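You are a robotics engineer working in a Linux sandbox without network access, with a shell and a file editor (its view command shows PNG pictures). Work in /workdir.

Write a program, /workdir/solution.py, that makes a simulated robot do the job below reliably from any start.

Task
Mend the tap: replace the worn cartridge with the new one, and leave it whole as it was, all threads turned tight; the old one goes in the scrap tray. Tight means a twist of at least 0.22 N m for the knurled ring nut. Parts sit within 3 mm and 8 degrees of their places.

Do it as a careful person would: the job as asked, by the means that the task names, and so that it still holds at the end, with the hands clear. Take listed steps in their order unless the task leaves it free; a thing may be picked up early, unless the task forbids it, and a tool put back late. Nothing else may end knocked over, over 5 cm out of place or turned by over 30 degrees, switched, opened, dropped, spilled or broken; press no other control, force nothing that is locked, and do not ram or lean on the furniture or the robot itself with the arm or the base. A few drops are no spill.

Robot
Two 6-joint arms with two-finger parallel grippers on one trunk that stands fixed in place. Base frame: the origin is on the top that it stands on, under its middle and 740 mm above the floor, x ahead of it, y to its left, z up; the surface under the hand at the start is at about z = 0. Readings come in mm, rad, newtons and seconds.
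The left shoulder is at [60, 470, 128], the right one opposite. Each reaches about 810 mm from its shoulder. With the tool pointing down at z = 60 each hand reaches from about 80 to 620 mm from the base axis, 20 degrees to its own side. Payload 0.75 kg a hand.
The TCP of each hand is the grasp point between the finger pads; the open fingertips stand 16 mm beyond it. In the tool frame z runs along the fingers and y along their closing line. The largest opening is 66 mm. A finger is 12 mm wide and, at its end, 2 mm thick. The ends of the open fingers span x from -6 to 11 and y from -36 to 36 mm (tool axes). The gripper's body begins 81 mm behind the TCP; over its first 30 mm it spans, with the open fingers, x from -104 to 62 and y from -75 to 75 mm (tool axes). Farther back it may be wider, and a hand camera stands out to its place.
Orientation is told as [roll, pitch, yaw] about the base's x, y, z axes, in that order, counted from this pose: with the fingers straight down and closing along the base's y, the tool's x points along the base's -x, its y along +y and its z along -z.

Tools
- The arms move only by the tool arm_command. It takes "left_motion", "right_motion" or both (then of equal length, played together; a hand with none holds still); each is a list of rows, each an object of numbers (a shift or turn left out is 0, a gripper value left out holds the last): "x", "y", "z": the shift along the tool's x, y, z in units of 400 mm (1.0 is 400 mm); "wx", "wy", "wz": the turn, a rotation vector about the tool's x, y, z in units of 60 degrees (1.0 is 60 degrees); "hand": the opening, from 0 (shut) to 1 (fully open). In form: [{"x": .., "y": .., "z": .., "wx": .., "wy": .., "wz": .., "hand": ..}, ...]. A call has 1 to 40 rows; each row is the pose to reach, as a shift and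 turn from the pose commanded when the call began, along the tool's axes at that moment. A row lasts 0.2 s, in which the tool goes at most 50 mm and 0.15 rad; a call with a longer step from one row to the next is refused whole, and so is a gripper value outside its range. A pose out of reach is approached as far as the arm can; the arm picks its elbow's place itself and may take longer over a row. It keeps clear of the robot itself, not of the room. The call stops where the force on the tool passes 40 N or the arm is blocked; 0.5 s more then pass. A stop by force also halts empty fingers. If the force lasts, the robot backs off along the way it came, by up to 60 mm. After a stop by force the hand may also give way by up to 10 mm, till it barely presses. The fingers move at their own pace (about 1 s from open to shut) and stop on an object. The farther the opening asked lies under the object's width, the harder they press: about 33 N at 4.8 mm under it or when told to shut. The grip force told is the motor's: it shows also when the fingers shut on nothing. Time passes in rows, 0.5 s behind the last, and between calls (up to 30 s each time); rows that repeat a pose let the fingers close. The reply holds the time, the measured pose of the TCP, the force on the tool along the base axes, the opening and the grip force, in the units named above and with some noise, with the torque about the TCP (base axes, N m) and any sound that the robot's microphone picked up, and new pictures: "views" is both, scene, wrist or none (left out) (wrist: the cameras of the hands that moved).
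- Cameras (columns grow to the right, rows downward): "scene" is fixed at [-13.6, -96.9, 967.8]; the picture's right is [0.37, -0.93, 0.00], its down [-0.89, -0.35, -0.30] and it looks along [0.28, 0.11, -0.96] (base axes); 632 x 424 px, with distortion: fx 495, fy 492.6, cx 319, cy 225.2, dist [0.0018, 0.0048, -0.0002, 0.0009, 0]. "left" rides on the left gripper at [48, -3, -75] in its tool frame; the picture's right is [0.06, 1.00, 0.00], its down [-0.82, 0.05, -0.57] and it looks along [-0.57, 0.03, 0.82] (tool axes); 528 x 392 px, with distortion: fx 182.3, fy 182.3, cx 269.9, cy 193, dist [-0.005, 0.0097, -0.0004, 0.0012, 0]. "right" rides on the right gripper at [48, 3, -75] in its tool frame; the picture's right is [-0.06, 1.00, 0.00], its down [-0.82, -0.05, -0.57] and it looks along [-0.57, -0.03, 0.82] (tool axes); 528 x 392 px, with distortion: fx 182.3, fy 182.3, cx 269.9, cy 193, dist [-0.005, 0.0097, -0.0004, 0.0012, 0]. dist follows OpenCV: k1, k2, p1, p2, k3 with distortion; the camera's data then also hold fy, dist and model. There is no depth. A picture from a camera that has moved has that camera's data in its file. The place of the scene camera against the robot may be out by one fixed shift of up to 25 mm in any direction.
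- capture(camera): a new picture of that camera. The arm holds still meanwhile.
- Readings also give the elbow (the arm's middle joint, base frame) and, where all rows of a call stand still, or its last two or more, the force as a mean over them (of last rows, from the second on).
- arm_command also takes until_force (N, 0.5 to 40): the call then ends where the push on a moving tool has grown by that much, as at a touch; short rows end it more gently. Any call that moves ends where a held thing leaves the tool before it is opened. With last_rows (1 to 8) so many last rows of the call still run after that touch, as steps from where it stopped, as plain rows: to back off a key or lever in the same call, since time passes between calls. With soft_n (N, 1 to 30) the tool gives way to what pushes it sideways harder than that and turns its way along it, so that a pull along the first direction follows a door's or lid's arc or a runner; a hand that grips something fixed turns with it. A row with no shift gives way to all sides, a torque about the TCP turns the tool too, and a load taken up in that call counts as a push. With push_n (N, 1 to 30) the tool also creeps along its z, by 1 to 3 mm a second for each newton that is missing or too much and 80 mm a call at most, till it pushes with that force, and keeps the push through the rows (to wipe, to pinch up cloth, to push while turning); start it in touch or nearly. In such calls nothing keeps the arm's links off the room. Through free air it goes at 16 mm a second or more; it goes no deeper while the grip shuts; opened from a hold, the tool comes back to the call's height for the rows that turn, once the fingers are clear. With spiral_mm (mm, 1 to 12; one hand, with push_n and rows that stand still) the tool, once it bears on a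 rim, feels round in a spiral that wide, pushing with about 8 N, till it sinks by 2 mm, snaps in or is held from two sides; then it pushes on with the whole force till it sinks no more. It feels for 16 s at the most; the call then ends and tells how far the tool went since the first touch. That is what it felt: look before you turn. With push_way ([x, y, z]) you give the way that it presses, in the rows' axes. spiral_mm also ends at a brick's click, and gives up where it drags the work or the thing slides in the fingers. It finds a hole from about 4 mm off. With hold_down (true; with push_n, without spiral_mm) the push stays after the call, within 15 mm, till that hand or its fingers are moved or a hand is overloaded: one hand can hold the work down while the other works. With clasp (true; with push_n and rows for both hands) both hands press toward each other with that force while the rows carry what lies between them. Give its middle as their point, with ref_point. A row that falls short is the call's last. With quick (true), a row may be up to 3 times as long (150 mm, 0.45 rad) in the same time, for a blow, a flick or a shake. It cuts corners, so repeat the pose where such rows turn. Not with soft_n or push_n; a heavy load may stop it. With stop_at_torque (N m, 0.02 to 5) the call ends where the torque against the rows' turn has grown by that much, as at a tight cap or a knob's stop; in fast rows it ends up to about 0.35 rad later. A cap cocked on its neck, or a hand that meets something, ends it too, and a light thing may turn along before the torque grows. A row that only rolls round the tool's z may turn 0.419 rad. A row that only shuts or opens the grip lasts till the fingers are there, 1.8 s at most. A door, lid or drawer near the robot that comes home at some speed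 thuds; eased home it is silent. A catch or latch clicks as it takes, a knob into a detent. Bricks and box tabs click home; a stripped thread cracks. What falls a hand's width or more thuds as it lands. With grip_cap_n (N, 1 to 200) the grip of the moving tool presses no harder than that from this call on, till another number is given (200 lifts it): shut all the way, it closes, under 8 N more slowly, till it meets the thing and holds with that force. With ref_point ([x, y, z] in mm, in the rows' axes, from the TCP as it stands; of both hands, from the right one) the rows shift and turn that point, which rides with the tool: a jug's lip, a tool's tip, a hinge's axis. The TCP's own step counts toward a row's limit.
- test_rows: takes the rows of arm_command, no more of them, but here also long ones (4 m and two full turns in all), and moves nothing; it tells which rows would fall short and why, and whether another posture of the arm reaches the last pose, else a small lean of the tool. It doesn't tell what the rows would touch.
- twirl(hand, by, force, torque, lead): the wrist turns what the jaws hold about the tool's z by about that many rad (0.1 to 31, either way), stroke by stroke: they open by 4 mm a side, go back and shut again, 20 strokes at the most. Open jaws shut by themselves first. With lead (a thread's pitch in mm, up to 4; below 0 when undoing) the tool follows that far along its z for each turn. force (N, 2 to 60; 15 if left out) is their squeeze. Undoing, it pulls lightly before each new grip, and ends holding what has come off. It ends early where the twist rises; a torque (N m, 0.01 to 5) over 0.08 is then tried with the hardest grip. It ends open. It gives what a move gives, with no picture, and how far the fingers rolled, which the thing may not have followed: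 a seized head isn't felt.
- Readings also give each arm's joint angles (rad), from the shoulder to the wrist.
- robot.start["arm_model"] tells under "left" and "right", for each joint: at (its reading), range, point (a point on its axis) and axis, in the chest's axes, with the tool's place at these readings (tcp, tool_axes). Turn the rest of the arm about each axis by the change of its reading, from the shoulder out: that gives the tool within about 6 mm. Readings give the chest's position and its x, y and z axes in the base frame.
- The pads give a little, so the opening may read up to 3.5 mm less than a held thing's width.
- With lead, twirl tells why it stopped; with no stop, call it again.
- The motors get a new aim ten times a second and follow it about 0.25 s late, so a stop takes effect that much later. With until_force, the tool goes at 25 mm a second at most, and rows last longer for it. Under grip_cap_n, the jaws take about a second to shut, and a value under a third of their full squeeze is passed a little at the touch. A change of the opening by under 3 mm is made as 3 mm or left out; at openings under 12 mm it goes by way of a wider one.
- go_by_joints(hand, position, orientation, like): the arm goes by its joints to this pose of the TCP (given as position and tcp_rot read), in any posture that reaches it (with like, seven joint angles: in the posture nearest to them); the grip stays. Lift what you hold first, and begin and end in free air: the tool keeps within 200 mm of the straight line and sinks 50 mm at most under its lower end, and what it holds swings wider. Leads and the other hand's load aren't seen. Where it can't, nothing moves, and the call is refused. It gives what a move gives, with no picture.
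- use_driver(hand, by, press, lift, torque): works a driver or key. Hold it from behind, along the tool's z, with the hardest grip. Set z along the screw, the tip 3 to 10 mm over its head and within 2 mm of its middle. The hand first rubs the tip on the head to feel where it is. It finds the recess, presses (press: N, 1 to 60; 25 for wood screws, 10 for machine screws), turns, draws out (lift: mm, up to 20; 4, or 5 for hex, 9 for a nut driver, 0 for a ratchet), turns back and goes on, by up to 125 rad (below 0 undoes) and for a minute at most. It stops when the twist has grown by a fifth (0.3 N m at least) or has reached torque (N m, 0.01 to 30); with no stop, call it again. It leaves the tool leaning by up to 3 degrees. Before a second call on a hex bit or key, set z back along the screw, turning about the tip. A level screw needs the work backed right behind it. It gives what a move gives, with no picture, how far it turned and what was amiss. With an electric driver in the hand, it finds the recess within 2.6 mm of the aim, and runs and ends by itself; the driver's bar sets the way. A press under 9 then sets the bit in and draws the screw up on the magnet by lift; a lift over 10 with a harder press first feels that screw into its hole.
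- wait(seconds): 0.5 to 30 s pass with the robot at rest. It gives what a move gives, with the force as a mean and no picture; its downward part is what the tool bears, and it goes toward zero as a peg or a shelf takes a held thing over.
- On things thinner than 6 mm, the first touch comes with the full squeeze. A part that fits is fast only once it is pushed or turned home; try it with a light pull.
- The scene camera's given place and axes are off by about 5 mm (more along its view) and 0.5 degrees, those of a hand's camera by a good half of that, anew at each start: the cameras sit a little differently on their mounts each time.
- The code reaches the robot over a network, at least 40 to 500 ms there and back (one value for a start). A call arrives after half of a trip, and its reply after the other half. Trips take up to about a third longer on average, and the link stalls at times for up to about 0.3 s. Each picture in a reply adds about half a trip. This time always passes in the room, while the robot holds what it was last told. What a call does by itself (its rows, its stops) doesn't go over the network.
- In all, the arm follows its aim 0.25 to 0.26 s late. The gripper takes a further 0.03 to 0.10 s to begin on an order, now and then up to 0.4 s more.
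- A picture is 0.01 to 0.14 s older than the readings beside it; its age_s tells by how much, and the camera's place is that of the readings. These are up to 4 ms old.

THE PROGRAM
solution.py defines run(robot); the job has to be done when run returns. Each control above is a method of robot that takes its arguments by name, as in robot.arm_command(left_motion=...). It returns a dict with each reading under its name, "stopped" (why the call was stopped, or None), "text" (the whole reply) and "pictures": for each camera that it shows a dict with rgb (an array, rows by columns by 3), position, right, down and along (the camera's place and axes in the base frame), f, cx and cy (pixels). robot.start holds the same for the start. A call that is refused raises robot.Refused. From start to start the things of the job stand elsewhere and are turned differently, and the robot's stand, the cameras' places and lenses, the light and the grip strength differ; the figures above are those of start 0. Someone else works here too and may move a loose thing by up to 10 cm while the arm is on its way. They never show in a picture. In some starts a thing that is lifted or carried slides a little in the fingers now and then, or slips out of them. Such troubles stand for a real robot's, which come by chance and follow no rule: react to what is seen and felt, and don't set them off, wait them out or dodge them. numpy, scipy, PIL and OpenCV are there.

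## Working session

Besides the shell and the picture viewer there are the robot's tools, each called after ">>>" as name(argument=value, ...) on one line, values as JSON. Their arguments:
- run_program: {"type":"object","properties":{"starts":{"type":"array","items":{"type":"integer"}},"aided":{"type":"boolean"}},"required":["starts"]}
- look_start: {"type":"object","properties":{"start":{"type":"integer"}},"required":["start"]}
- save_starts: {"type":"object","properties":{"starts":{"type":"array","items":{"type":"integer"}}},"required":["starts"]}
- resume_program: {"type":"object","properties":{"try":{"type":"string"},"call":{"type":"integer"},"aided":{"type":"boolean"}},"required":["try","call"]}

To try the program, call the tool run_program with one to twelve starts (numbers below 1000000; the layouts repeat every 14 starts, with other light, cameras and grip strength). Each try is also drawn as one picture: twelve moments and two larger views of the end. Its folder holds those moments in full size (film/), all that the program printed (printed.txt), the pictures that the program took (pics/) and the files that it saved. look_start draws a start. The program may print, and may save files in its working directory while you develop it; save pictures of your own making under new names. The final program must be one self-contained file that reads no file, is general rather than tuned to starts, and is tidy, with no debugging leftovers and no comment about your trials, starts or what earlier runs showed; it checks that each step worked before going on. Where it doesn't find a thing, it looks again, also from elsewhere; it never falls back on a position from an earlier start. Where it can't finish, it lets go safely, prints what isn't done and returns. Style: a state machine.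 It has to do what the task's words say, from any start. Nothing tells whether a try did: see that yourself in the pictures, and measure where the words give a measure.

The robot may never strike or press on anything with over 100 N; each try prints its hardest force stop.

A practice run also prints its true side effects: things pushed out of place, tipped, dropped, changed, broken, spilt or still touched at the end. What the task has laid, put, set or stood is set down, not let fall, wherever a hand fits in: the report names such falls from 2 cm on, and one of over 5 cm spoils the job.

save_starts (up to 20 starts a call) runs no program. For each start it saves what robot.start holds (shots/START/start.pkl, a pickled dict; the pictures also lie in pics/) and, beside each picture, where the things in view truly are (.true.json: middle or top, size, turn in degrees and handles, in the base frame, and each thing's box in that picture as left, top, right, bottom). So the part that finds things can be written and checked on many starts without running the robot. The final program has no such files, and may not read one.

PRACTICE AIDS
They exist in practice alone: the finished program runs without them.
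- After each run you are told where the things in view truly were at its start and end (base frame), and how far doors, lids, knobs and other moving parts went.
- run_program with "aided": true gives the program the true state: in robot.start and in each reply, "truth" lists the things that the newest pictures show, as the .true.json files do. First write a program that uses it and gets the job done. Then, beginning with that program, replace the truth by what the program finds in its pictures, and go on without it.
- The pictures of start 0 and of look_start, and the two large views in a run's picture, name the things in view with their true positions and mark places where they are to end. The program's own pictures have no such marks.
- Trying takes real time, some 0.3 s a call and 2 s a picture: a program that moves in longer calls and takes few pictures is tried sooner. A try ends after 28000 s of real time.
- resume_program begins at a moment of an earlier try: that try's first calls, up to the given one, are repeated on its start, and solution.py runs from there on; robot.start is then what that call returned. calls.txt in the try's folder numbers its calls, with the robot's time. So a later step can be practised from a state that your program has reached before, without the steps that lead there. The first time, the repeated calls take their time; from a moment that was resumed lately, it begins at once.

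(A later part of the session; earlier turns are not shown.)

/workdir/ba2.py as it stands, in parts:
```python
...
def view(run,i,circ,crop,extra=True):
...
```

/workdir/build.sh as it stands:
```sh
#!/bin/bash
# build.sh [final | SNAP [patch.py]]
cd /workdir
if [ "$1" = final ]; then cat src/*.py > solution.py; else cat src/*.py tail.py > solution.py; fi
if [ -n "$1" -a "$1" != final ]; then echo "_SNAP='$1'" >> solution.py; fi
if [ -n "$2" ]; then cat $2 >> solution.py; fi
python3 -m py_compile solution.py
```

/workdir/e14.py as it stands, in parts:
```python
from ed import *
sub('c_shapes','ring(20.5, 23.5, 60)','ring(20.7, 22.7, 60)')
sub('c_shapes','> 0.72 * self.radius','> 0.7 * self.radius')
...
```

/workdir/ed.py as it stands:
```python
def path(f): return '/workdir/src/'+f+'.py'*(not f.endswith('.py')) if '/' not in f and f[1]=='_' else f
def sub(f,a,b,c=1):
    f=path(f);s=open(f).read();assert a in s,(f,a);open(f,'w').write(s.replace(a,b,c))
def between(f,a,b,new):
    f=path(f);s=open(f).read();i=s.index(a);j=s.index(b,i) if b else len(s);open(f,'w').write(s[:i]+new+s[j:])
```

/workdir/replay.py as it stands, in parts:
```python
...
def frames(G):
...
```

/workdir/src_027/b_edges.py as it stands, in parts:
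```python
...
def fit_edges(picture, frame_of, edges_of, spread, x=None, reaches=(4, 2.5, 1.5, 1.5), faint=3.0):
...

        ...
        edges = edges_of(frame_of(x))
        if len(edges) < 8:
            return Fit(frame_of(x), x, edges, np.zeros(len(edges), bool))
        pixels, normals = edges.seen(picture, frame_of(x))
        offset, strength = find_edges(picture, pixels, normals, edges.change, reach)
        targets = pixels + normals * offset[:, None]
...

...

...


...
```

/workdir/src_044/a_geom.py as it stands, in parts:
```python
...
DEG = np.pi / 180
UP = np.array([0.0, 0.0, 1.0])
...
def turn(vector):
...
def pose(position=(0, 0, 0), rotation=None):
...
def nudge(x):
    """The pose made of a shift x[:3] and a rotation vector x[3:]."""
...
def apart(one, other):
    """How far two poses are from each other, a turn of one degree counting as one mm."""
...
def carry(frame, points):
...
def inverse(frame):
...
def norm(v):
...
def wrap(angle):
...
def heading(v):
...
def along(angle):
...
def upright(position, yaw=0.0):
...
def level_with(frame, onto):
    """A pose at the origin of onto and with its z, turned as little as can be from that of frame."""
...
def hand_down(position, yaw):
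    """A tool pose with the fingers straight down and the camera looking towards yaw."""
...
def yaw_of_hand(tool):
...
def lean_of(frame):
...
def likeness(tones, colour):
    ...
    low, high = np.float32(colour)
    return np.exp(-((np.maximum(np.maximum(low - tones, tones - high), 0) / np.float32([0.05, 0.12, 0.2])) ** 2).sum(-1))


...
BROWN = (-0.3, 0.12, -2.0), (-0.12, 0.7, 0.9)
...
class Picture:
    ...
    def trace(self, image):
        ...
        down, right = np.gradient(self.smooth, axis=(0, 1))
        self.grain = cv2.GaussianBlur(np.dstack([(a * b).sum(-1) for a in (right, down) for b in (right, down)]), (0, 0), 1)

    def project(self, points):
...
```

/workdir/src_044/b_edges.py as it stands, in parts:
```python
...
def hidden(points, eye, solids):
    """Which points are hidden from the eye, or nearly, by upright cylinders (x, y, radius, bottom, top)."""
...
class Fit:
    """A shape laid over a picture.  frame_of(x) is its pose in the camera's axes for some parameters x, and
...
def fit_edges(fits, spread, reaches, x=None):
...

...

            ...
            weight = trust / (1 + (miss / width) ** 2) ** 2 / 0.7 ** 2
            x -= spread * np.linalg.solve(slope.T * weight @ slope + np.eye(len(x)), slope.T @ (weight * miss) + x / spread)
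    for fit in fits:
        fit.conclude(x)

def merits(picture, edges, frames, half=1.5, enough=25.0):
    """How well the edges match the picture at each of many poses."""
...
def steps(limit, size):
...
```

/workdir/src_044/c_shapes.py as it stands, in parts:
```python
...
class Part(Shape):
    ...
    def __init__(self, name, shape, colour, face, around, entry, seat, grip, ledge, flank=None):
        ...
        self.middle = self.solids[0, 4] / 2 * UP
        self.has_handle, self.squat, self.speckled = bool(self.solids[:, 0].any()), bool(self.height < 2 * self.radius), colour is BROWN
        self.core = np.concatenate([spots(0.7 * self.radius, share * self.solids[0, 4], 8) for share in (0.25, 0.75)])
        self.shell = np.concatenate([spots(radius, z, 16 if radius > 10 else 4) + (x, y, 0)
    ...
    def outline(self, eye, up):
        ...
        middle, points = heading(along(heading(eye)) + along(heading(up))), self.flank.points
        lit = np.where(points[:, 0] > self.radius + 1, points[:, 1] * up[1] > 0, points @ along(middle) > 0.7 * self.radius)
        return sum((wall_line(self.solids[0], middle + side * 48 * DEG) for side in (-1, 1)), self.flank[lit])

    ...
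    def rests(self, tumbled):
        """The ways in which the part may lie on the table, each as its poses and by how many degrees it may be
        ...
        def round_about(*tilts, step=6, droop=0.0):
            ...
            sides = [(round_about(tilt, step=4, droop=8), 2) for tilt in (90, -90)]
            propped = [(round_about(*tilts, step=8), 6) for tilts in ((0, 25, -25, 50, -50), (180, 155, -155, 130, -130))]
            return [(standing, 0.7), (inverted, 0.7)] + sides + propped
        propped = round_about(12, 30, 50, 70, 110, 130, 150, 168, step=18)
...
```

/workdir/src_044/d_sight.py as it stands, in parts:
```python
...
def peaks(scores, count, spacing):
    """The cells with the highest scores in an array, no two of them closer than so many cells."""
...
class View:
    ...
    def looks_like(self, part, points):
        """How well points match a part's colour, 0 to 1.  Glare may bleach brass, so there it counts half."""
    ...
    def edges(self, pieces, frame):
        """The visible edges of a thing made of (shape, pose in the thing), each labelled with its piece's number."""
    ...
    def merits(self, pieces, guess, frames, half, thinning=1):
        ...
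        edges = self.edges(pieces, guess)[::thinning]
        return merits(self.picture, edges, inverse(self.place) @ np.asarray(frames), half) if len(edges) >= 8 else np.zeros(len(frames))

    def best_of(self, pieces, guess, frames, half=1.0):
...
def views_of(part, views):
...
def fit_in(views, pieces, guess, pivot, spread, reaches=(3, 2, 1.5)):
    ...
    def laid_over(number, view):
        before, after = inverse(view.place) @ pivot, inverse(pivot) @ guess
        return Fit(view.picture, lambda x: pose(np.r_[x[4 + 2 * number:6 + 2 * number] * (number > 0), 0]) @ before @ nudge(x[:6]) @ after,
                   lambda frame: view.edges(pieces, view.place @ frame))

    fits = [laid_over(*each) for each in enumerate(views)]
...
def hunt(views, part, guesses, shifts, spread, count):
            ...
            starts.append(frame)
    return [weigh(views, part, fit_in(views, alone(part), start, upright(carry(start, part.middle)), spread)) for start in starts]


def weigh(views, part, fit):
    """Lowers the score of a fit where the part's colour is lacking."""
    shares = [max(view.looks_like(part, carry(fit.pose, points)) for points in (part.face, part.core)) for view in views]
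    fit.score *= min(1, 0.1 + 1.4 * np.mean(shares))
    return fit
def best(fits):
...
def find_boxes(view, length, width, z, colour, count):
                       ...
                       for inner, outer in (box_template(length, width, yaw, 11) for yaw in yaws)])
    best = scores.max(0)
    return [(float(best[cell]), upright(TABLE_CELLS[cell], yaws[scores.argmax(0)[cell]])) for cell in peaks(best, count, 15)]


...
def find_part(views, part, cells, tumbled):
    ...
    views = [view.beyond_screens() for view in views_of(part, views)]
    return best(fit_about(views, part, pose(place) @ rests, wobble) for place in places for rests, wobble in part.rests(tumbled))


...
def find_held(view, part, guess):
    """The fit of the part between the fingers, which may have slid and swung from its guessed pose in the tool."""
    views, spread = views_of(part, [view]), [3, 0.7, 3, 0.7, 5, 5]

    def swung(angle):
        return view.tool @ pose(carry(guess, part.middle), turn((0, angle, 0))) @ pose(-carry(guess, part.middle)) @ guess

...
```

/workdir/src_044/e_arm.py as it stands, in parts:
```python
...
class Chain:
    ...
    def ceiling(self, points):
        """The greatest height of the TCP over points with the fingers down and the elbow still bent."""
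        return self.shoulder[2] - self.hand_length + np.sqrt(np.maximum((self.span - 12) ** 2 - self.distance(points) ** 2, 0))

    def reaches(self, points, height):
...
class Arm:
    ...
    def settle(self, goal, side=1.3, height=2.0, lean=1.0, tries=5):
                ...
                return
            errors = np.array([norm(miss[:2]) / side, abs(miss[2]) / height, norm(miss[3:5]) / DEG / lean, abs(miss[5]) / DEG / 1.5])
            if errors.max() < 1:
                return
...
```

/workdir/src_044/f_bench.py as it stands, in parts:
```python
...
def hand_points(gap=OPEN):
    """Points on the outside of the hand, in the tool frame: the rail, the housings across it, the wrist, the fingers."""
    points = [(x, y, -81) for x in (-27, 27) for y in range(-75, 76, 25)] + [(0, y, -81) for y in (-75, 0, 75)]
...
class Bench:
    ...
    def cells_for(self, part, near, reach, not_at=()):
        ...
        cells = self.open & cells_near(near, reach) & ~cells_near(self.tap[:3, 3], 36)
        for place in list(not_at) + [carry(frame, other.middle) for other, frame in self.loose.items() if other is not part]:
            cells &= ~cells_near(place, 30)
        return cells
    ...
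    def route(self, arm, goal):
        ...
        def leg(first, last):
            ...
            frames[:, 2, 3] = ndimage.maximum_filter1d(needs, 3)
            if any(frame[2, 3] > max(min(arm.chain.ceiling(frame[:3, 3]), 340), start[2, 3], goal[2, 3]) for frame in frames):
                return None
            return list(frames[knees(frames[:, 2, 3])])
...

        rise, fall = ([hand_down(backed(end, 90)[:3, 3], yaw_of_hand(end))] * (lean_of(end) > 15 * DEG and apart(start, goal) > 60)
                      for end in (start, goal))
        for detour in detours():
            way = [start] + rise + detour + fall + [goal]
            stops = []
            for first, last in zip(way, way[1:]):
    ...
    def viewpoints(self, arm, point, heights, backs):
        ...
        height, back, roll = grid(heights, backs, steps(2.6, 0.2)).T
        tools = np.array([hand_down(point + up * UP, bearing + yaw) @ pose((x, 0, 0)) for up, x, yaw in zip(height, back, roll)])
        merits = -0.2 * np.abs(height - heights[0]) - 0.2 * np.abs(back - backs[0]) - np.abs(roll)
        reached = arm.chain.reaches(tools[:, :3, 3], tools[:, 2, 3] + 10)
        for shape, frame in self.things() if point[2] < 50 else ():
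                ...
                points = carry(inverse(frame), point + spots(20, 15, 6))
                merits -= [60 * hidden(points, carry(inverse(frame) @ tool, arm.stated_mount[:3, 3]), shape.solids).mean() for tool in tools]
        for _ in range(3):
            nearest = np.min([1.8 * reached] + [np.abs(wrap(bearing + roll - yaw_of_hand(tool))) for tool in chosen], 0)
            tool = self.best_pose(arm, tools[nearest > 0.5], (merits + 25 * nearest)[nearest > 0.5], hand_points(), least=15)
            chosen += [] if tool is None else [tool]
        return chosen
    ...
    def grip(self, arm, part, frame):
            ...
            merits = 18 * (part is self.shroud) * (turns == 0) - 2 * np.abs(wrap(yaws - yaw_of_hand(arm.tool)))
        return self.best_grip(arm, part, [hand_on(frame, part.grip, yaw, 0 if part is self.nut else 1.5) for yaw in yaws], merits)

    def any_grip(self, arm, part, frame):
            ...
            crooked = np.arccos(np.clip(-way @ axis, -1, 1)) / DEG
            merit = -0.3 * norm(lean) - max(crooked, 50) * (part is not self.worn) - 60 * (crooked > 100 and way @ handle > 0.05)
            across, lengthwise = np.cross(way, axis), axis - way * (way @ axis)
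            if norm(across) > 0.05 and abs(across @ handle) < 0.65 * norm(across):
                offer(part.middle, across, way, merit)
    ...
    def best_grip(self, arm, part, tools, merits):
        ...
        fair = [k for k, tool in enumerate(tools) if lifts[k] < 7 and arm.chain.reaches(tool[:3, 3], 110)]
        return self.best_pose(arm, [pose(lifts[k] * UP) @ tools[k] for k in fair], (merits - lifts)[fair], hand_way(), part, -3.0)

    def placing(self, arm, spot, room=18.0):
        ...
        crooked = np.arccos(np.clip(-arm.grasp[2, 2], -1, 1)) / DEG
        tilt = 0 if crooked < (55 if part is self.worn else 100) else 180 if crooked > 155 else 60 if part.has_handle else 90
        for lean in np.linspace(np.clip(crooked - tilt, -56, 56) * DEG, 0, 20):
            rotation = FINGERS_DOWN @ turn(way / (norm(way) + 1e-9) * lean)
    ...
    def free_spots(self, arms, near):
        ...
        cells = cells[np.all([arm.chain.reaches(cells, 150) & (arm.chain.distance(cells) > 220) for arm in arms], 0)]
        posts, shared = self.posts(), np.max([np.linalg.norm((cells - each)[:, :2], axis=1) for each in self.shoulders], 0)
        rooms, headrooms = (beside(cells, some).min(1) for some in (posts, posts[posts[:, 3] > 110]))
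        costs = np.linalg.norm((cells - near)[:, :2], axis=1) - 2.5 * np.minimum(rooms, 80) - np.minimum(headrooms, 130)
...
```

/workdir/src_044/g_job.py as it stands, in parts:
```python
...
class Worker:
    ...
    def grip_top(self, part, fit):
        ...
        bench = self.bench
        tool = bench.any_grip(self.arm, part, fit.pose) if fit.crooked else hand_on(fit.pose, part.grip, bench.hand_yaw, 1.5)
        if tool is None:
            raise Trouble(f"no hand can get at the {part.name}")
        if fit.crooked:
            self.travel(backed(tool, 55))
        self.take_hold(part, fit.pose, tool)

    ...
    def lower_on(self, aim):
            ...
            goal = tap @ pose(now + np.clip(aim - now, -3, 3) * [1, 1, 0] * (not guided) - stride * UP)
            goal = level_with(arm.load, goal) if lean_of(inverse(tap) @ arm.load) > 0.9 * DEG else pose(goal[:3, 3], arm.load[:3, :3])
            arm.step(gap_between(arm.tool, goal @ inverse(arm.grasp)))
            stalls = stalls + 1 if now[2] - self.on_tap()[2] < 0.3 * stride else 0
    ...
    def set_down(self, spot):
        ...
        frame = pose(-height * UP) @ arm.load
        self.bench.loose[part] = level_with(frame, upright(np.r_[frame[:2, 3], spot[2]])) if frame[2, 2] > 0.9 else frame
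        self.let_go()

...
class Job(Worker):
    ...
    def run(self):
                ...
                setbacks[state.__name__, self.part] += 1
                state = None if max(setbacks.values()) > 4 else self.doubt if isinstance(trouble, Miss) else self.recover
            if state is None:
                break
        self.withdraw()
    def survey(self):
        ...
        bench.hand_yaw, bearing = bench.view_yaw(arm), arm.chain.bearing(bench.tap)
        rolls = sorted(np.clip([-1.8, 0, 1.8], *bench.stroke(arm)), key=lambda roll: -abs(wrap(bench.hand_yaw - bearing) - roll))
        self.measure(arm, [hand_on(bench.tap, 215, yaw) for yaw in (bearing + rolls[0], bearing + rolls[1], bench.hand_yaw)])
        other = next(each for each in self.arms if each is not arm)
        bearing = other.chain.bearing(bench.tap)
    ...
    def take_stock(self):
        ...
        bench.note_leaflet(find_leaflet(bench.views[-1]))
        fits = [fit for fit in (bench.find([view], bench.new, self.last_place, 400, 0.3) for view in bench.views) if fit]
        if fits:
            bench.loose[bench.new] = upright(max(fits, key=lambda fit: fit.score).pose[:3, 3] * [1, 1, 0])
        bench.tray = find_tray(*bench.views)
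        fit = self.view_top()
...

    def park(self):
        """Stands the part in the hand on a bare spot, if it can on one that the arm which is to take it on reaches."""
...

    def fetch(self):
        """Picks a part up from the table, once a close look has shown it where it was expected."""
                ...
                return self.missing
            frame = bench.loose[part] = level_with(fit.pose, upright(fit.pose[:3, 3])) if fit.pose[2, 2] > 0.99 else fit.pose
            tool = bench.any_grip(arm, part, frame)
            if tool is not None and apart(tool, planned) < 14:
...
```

```bash
cd /workdir && python3 - <<'E'
from ed import *
sub('a_geom','''    return np.exp(-((np.maximum(np.maximum(low - tones, tones - high), 0) / np.float32([0.05, 0.12, 0.2])) ** 2).sum(-1))
''','''    beyond = np.maximum(np.maximum(low - tones, tones - high), 0)
    return np.exp(-((beyond / np.float32([0.05, 0.12, 0.2])) ** 2).sum(-1))
''')
sub('a_geom','''        self.grain = cv2.GaussianBlur(np.dstack([(a * b).sum(-1) for a in (right, down) for b in (right, down)]), (0, 0), 1)
''','''        products = [(a * b).sum(-1) for a in (right, down) for b in (right, down)]
        self.grain = cv2.GaussianBlur(np.dstack(products), (0, 0), 1)
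''')
sub('b_edges','''            x -= spread * np.linalg.solve(slope.T * weight @ slope + np.eye(len(x)), slope.T @ (weight * miss) + x / spread)
''','''            curvature = slope.T * weight @ slope + np.eye(len(x))
            x -= spread * np.linalg.solve(curvature, slope.T @ (weight * miss) + x / spread)
''')
sub('c_shapes','''        self.has_handle, self.squat, self.speckled = bool(self.solids[:, 0].any()), bool(self.height < 2 * self.radius), colour is BROWN
''','''        self.has_handle, self.squat = bool(self.solids[:, 0].any()), bool(self.height < 2 * self.radius)
        self.speckled = colour is BROWN
''')
sub('c_shapes','''        lit = np.where(points[:, 0] > self.radius + 1, points[:, 1] * up[1] > 0, points @ along(middle) > 0.7 * self.radius)
''','''        on_handle = points[:, 0] > self.radius + 1
        lit = np.where(on_handle, points[:, 1] * up[1] > 0, points @ along(middle) > 0.7 * self.radius)
''')
sub('c_shapes','''            propped = [(round_about(*tilts, step=8), 6) for tilts in ((0, 25, -25, 50, -50), (180, 155, -155, 130, -130))]
''','''            propped = [(round_about(*(tilt + steps(50, 25)), step=8), 6) for tilt in (0, 180)]
''')
sub('d_sight','''        return merits(self.picture, edges, inverse(self.place) @ np.asarray(frames), half) if len(edges) >= 8 else np.zeros(len(frames))
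''','''        if len(edges) < 8:
            return np.zeros(len(frames))
        return merits(self.picture, edges, inverse(self.place) @ np.asarray(frames), half)
''')
sub('d_sight','''        return Fit(view.picture, lambda x: pose(np.r_[x[4 + 2 * number:6 + 2 * number] * (number > 0), 0]) @ before @ nudge(x[:6]) @ after,
                   lambda frame: view.edges(pieces, view.place @ frame))
''','''
        def frame_of(x):
            slip = x[4 + 2 * number:6 + 2 * number] * (number > 0)
            return pose(np.r_[slip, 0]) @ before @ nudge(x[:6]) @ after

        return Fit(view.picture, frame_of, lambda frame: view.edges(pieces, view.place @ frame))
''')
sub('d_sight','''    return [weigh(views, part, fit_in(views, alone(part), start, upright(carry(start, part.middle)), spread)) for start in starts]
''','''    fits = [fit_in(views, alone(part), start, upright(carry(start, part.middle)), spread) for start in starts]
    return [weigh(views, part, fit) for fit in fits]
''')
sub('d_sight','''    shares = [max(view.looks_like(part, carry(fit.pose, points)) for points in (part.face, part.core)) for view in views]
''','''    face, core = carry(fit.pose, part.face), carry(fit.pose, part.core)
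    shares = [max(view.looks_like(part, face), view.looks_like(part, core)) for view in views]
''')
sub('d_sight','''    best = scores.max(0)
    return [(float(best[cell]), upright(TABLE_CELLS[cell], yaws[scores.argmax(0)[cell]])) for cell in peaks(best, count, 15)]
''','''    score, yaw = scores.max(0), yaws[scores.argmax(0)]
    return [(float(score[cell]), upright(TABLE_CELLS[cell], yaw[cell])) for cell in peaks(score, count, 15)]
''')
sub('d_sight','''    return best(fit_about(views, part, pose(place) @ rests, wobble) for place in places for rests, wobble in part.rests(tumbled))
''','''    ways = part.rests(tumbled)
    return best(fit_about(views, part, pose(place) @ rests, wobble) for place in places for rests, wobble in ways)
''')
sub('d_sight','''    views, spread = views_of(part, [view]), [3, 0.7, 3, 0.7, 5, 5]
''','''    views, spread, middle = views_of(part, [view]), [3, 0.7, 3, 0.7, 5, 5], carry(guess, part.middle)
''')
sub('d_sight','''pose(carry(guess, part.middle), turn((0, angle, 0))) @ pose(-carry(guess, part.middle)) @ guess''','''pose(middle, turn((0, angle, 0))) @ pose(-middle) @ guess''')
sub('e_arm','''        return self.shoulder[2] - self.hand_length + np.sqrt(np.maximum((self.span - 12) ** 2 - self.distance(points) ** 2, 0))
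''','''        rise = np.sqrt(np.maximum((self.span - 12) ** 2 - self.distance(points) ** 2, 0))
        return self.shoulder[2] + rise - self.hand_length
''')
sub('e_arm','''            errors = np.array([norm(miss[:2]) / side, abs(miss[2]) / height, norm(miss[3:5]) / DEG / lean, abs(miss[5]) / DEG / 1.5])
''','''            errors = np.array([norm(miss[:2]), abs(miss[2]), norm(miss[3:5]) / DEG, abs(miss[5]) / DEG])
            errors /= side, height, lean, 1.5
''')
sub('f_bench','''"""Points on the outside of the hand, in the tool frame: the rail, the housings across it, the wrist, the fingers."""''',
'''"""Points on the hand's outside, in the tool frame: the rail, the housings across it, the wrist and the fingers."""''')
sub('f_bench','''        for place in list(not_at) + [carry(frame, other.middle) for other, frame in self.loose.items() if other is not part]:
''','''        others = [carry(frame, other.middle) for other, frame in self.loose.items() if other is not part]
        for place in chain(not_at, others):
''')
sub('f_bench','''            if any(frame[2, 3] > max(min(arm.chain.ceiling(frame[:3, 3]), 340), start[2, 3], goal[2, 3]) for frame in frames):
''','''            highest = np.maximum(np.minimum(arm.chain.ceiling(frames[:, :3, 3]), 340), max(start[2, 3], goal[2, 3]))
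            if np.any(frames[:, 2, 3] > highest):
''')
sub('f_bench','''        rise, fall = ([hand_down(backed(end, 90)[:3, 3], yaw_of_hand(end))] * (lean_of(end) > 15 * DEG and apart(start, goal) > 60)
                      for end in (start, goal))
        for detour in detours():
            way = [start] + rise + detour + fall + [goal]
''','''        def straightened(end):
            leans = lean_of(end) > 15 * DEG and apart(start, goal) > 60
            return [hand_down(backed(end, 90)[:3, 3], yaw_of_hand(end))] if leans else []

        for detour in detours():
            way = [start] + straightened(start) + detour + straightened(goal) + [goal]
''')
sub('f_bench','''        tools = np.array([hand_down(point + up * UP, bearing + yaw) @ pose((x, 0, 0)) for up, x, yaw in zip(height, back, roll)])
''','''        tools = np.array([hand_down(point + up * UP, bearing + yaw) @ pose((x, 0, 0))
                          for up, x, yaw in zip(height, back, roll)])
''')
sub('f_bench','''                merits -= [60 * hidden(points, carry(inverse(frame) @ tool, arm.stated_mount[:3, 3]), shape.solids).mean() for tool in tools]
''','''                eyes = (inverse(frame) @ tools @ arm.stated_mount)[:, :3, 3]
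                merits -= [60 * hidden(points, eye, shape.solids).mean() for eye in eyes]
''')
sub('f_bench','''            tool = self.best_pose(arm, tools[nearest > 0.5], (merits + 25 * nearest)[nearest > 0.5], hand_points(), least=15)
''','''            fresh = nearest > 0.5
            tool = self.best_pose(arm, tools[fresh], (merits + 25 * nearest)[fresh], hand_points(), least=15)
''')
sub('f_bench','''        return self.best_grip(arm, part, [hand_on(frame, part.grip, yaw, 0 if part is self.nut else 1.5) for yaw in yaws], merits)
''','''        ahead = 0 if part is self.nut else 1.5
        return self.best_grip(arm, part, [hand_on(frame, part.grip, yaw, ahead) for yaw in yaws], merits)
''')
sub('f_bench','''            merit = -0.3 * norm(lean) - max(crooked, 50) * (part is not self.worn) - 60 * (crooked > 100 and way @ handle > 0.05)
''','''            merit = -0.3 * norm(lean) - max(crooked, 50) * (part is not self.worn)
            merit -= 60 * (crooked > 100 and way @ handle > 0.05)
''')
sub('f_bench','''        return self.best_pose(arm, [pose(lifts[k] * UP) @ tools[k] for k in fair], (merits - lifts)[fair], hand_way(), part, -3.0)
''','''        raised = [pose(lifts[k] * UP) @ tools[k] for k in fair]
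        return self.best_pose(arm, raised, (merits - lifts)[fair], hand_way(), part, -3.0)
''')
sub('f_bench','''        tilt = 0 if crooked < (55 if part is self.worn else 100) else 180 if crooked > 155 else 60 if part.has_handle else 90
''','''        if crooked < (55 if part is self.worn else 100):
            tilt = 0
        else:
            tilt = 180 if crooked > 155 else 60 if part.has_handle else 90
''')
sub('f_bench','''        posts, shared = self.posts(), np.max([np.linalg.norm((cells - each)[:, :2], axis=1) for each in self.shoulders], 0)
''','''        posts = self.posts()
        shared = np.max([np.linalg.norm((cells - each)[:, :2], axis=1) for each in self.shoulders], 0)
''')
sub('g_job','''        tool = bench.any_grip(self.arm, part, fit.pose) if fit.crooked else hand_on(fit.pose, part.grip, bench.hand_yaw, 1.5)
        if tool is None:
            raise Trouble(f"no hand can get at the {part.name}")
        if fit.crooked:
            self.travel(backed(tool, 55))
''','''        tool = hand_on(fit.pose, part.grip, bench.hand_yaw, 1.5)
        if fit.crooked:
            tool = bench.any_grip(self.arm, part, fit.pose)
            if tool is None:
                raise Trouble(f"no hand can get at the {part.name}")
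            self.travel(backed(tool, 55))
''')
sub('g_job','''            goal = level_with(arm.load, goal) if lean_of(inverse(tap) @ arm.load) > 0.9 * DEG else pose(goal[:3, 3], arm.load[:3, :3])
''','''            leans = lean_of(inverse(tap) @ arm.load) > 0.9 * DEG
            goal = level_with(arm.load, goal) if leans else pose(goal[:3, 3], arm.load[:3, :3])
''')
sub('g_job','''        self.bench.loose[part] = level_with(frame, upright(np.r_[frame[:2, 3], spot[2]])) if frame[2, 2] > 0.9 else frame
''','''        if frame[2, 2] > 0.9:
            frame = level_with(frame, upright(np.r_[frame[:2, 3], spot[2]]))
        self.bench.loose[part] = frame
''')
sub('g_job','''                state = None if max(setbacks.values()) > 4 else self.doubt if isinstance(trouble, Miss) else self.recover
            if state is None:
''','''                state = self.doubt if isinstance(trouble, Miss) else self.recover
            if state is None or max(setbacks.values(), default=0) > 4:
''')
sub('g_job','''        rolls = sorted(np.clip([-1.8, 0, 1.8], *bench.stroke(arm)), key=lambda roll: -abs(wrap(bench.hand_yaw - bearing) - roll))
        self.measure(arm, [hand_on(bench.tap, 215, yaw) for yaw in (bearing + rolls[0], bearing + rolls[1], bench.hand_yaw)])
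''','''        rolls = np.clip([-1.8, 0, 1.8], *bench.stroke(arm))
        yaws = bearing + rolls[np.argsort(-np.abs(wrap(bench.hand_yaw - bearing) - rolls))[:2]]
        self.measure(arm, [hand_on(bench.tap, 215, yaw) for yaw in (*yaws, bench.hand_yaw)])
''')
sub('g_job','''        fits = [fit for fit in (bench.find([view], bench.new, self.last_place, 400, 0.3) for view in bench.views) if fit]
        if fits:
            bench.loose[bench.new] = upright(max(fits, key=lambda fit: fit.score).pose[:3, 3] * [1, 1, 0])
''','''        fit = best(filter(None, (bench.find([view], bench.new, self.last_place, 400, 0.3) for view in bench.views)))
        if fit:
            bench.loose[bench.new] = upright(fit.pose[:3, 3] * [1, 1, 0])
''')
between('g_job','    def park(self):','    def fetch(self):','''    def parking_spots(self):
        """Bare spots for the part in the hand, each with a tool pose over it.  Those come first from which the arm
        that is to take the part on can pick it up."""
        bench, arm = self.bench, self.arm
        for onward in (self.arm_onward(), arm):
            for spot in bench.free_spots([arm, onward], arm.load[:3, 3]):
                tool = bench.placing(arm, spot)
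                if tool is not None:
                    standing = upright(spot, heading((tool @ arm.grasp)[:3, 0]))
                    if bench.grip(onward, self.part, standing) is not None:
                        yield spot, pose(30 * UP) @ tool

    def park(self):
        """Stands the part in the hand on a bare spot."""
        for spot, over in islice(self.parking_spots(), 40):
            if self.bench.route(self.arm, over) is not None:
                self.travel(over)
                self.look()
                self.set_down(spot)
                if self.bench.loose[self.part][2, 2] < 0.9:
                    self.strike_off()
                return self.choose
        raise Trouble(f"there is no room for the {self.part.name}")

''')
sub('g_job','''            frame = bench.loose[part] = level_with(fit.pose, upright(fit.pose[:3, 3])) if fit.pose[2, 2] > 0.99 else fit.pose
''','''            frame = level_with(fit.pose, upright(fit.pose[:3, 3])) if fit.pose[2, 2] > 0.99 else fit.pose
            bench.loose[part] = frame
''')
E
awk 'length>120{print FILENAME":"FNR": "$0}' src/*.py; python3 lint.py | grep -v "in top"; ./build.sh
```

```text
2231 lines; longest 120
```

```bash
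cd /workdir && ./build.sh final && cp -r src src_045 && grep -nE "dbg|pickle|open\(.*['\"]|truth|start ?[0-9]" solution.py | head; wc -l solution.py
```

```text
4:parts) are fitted to the pictures, which tells how far the arm's readings are from the truth and where
2230 solution.py
```

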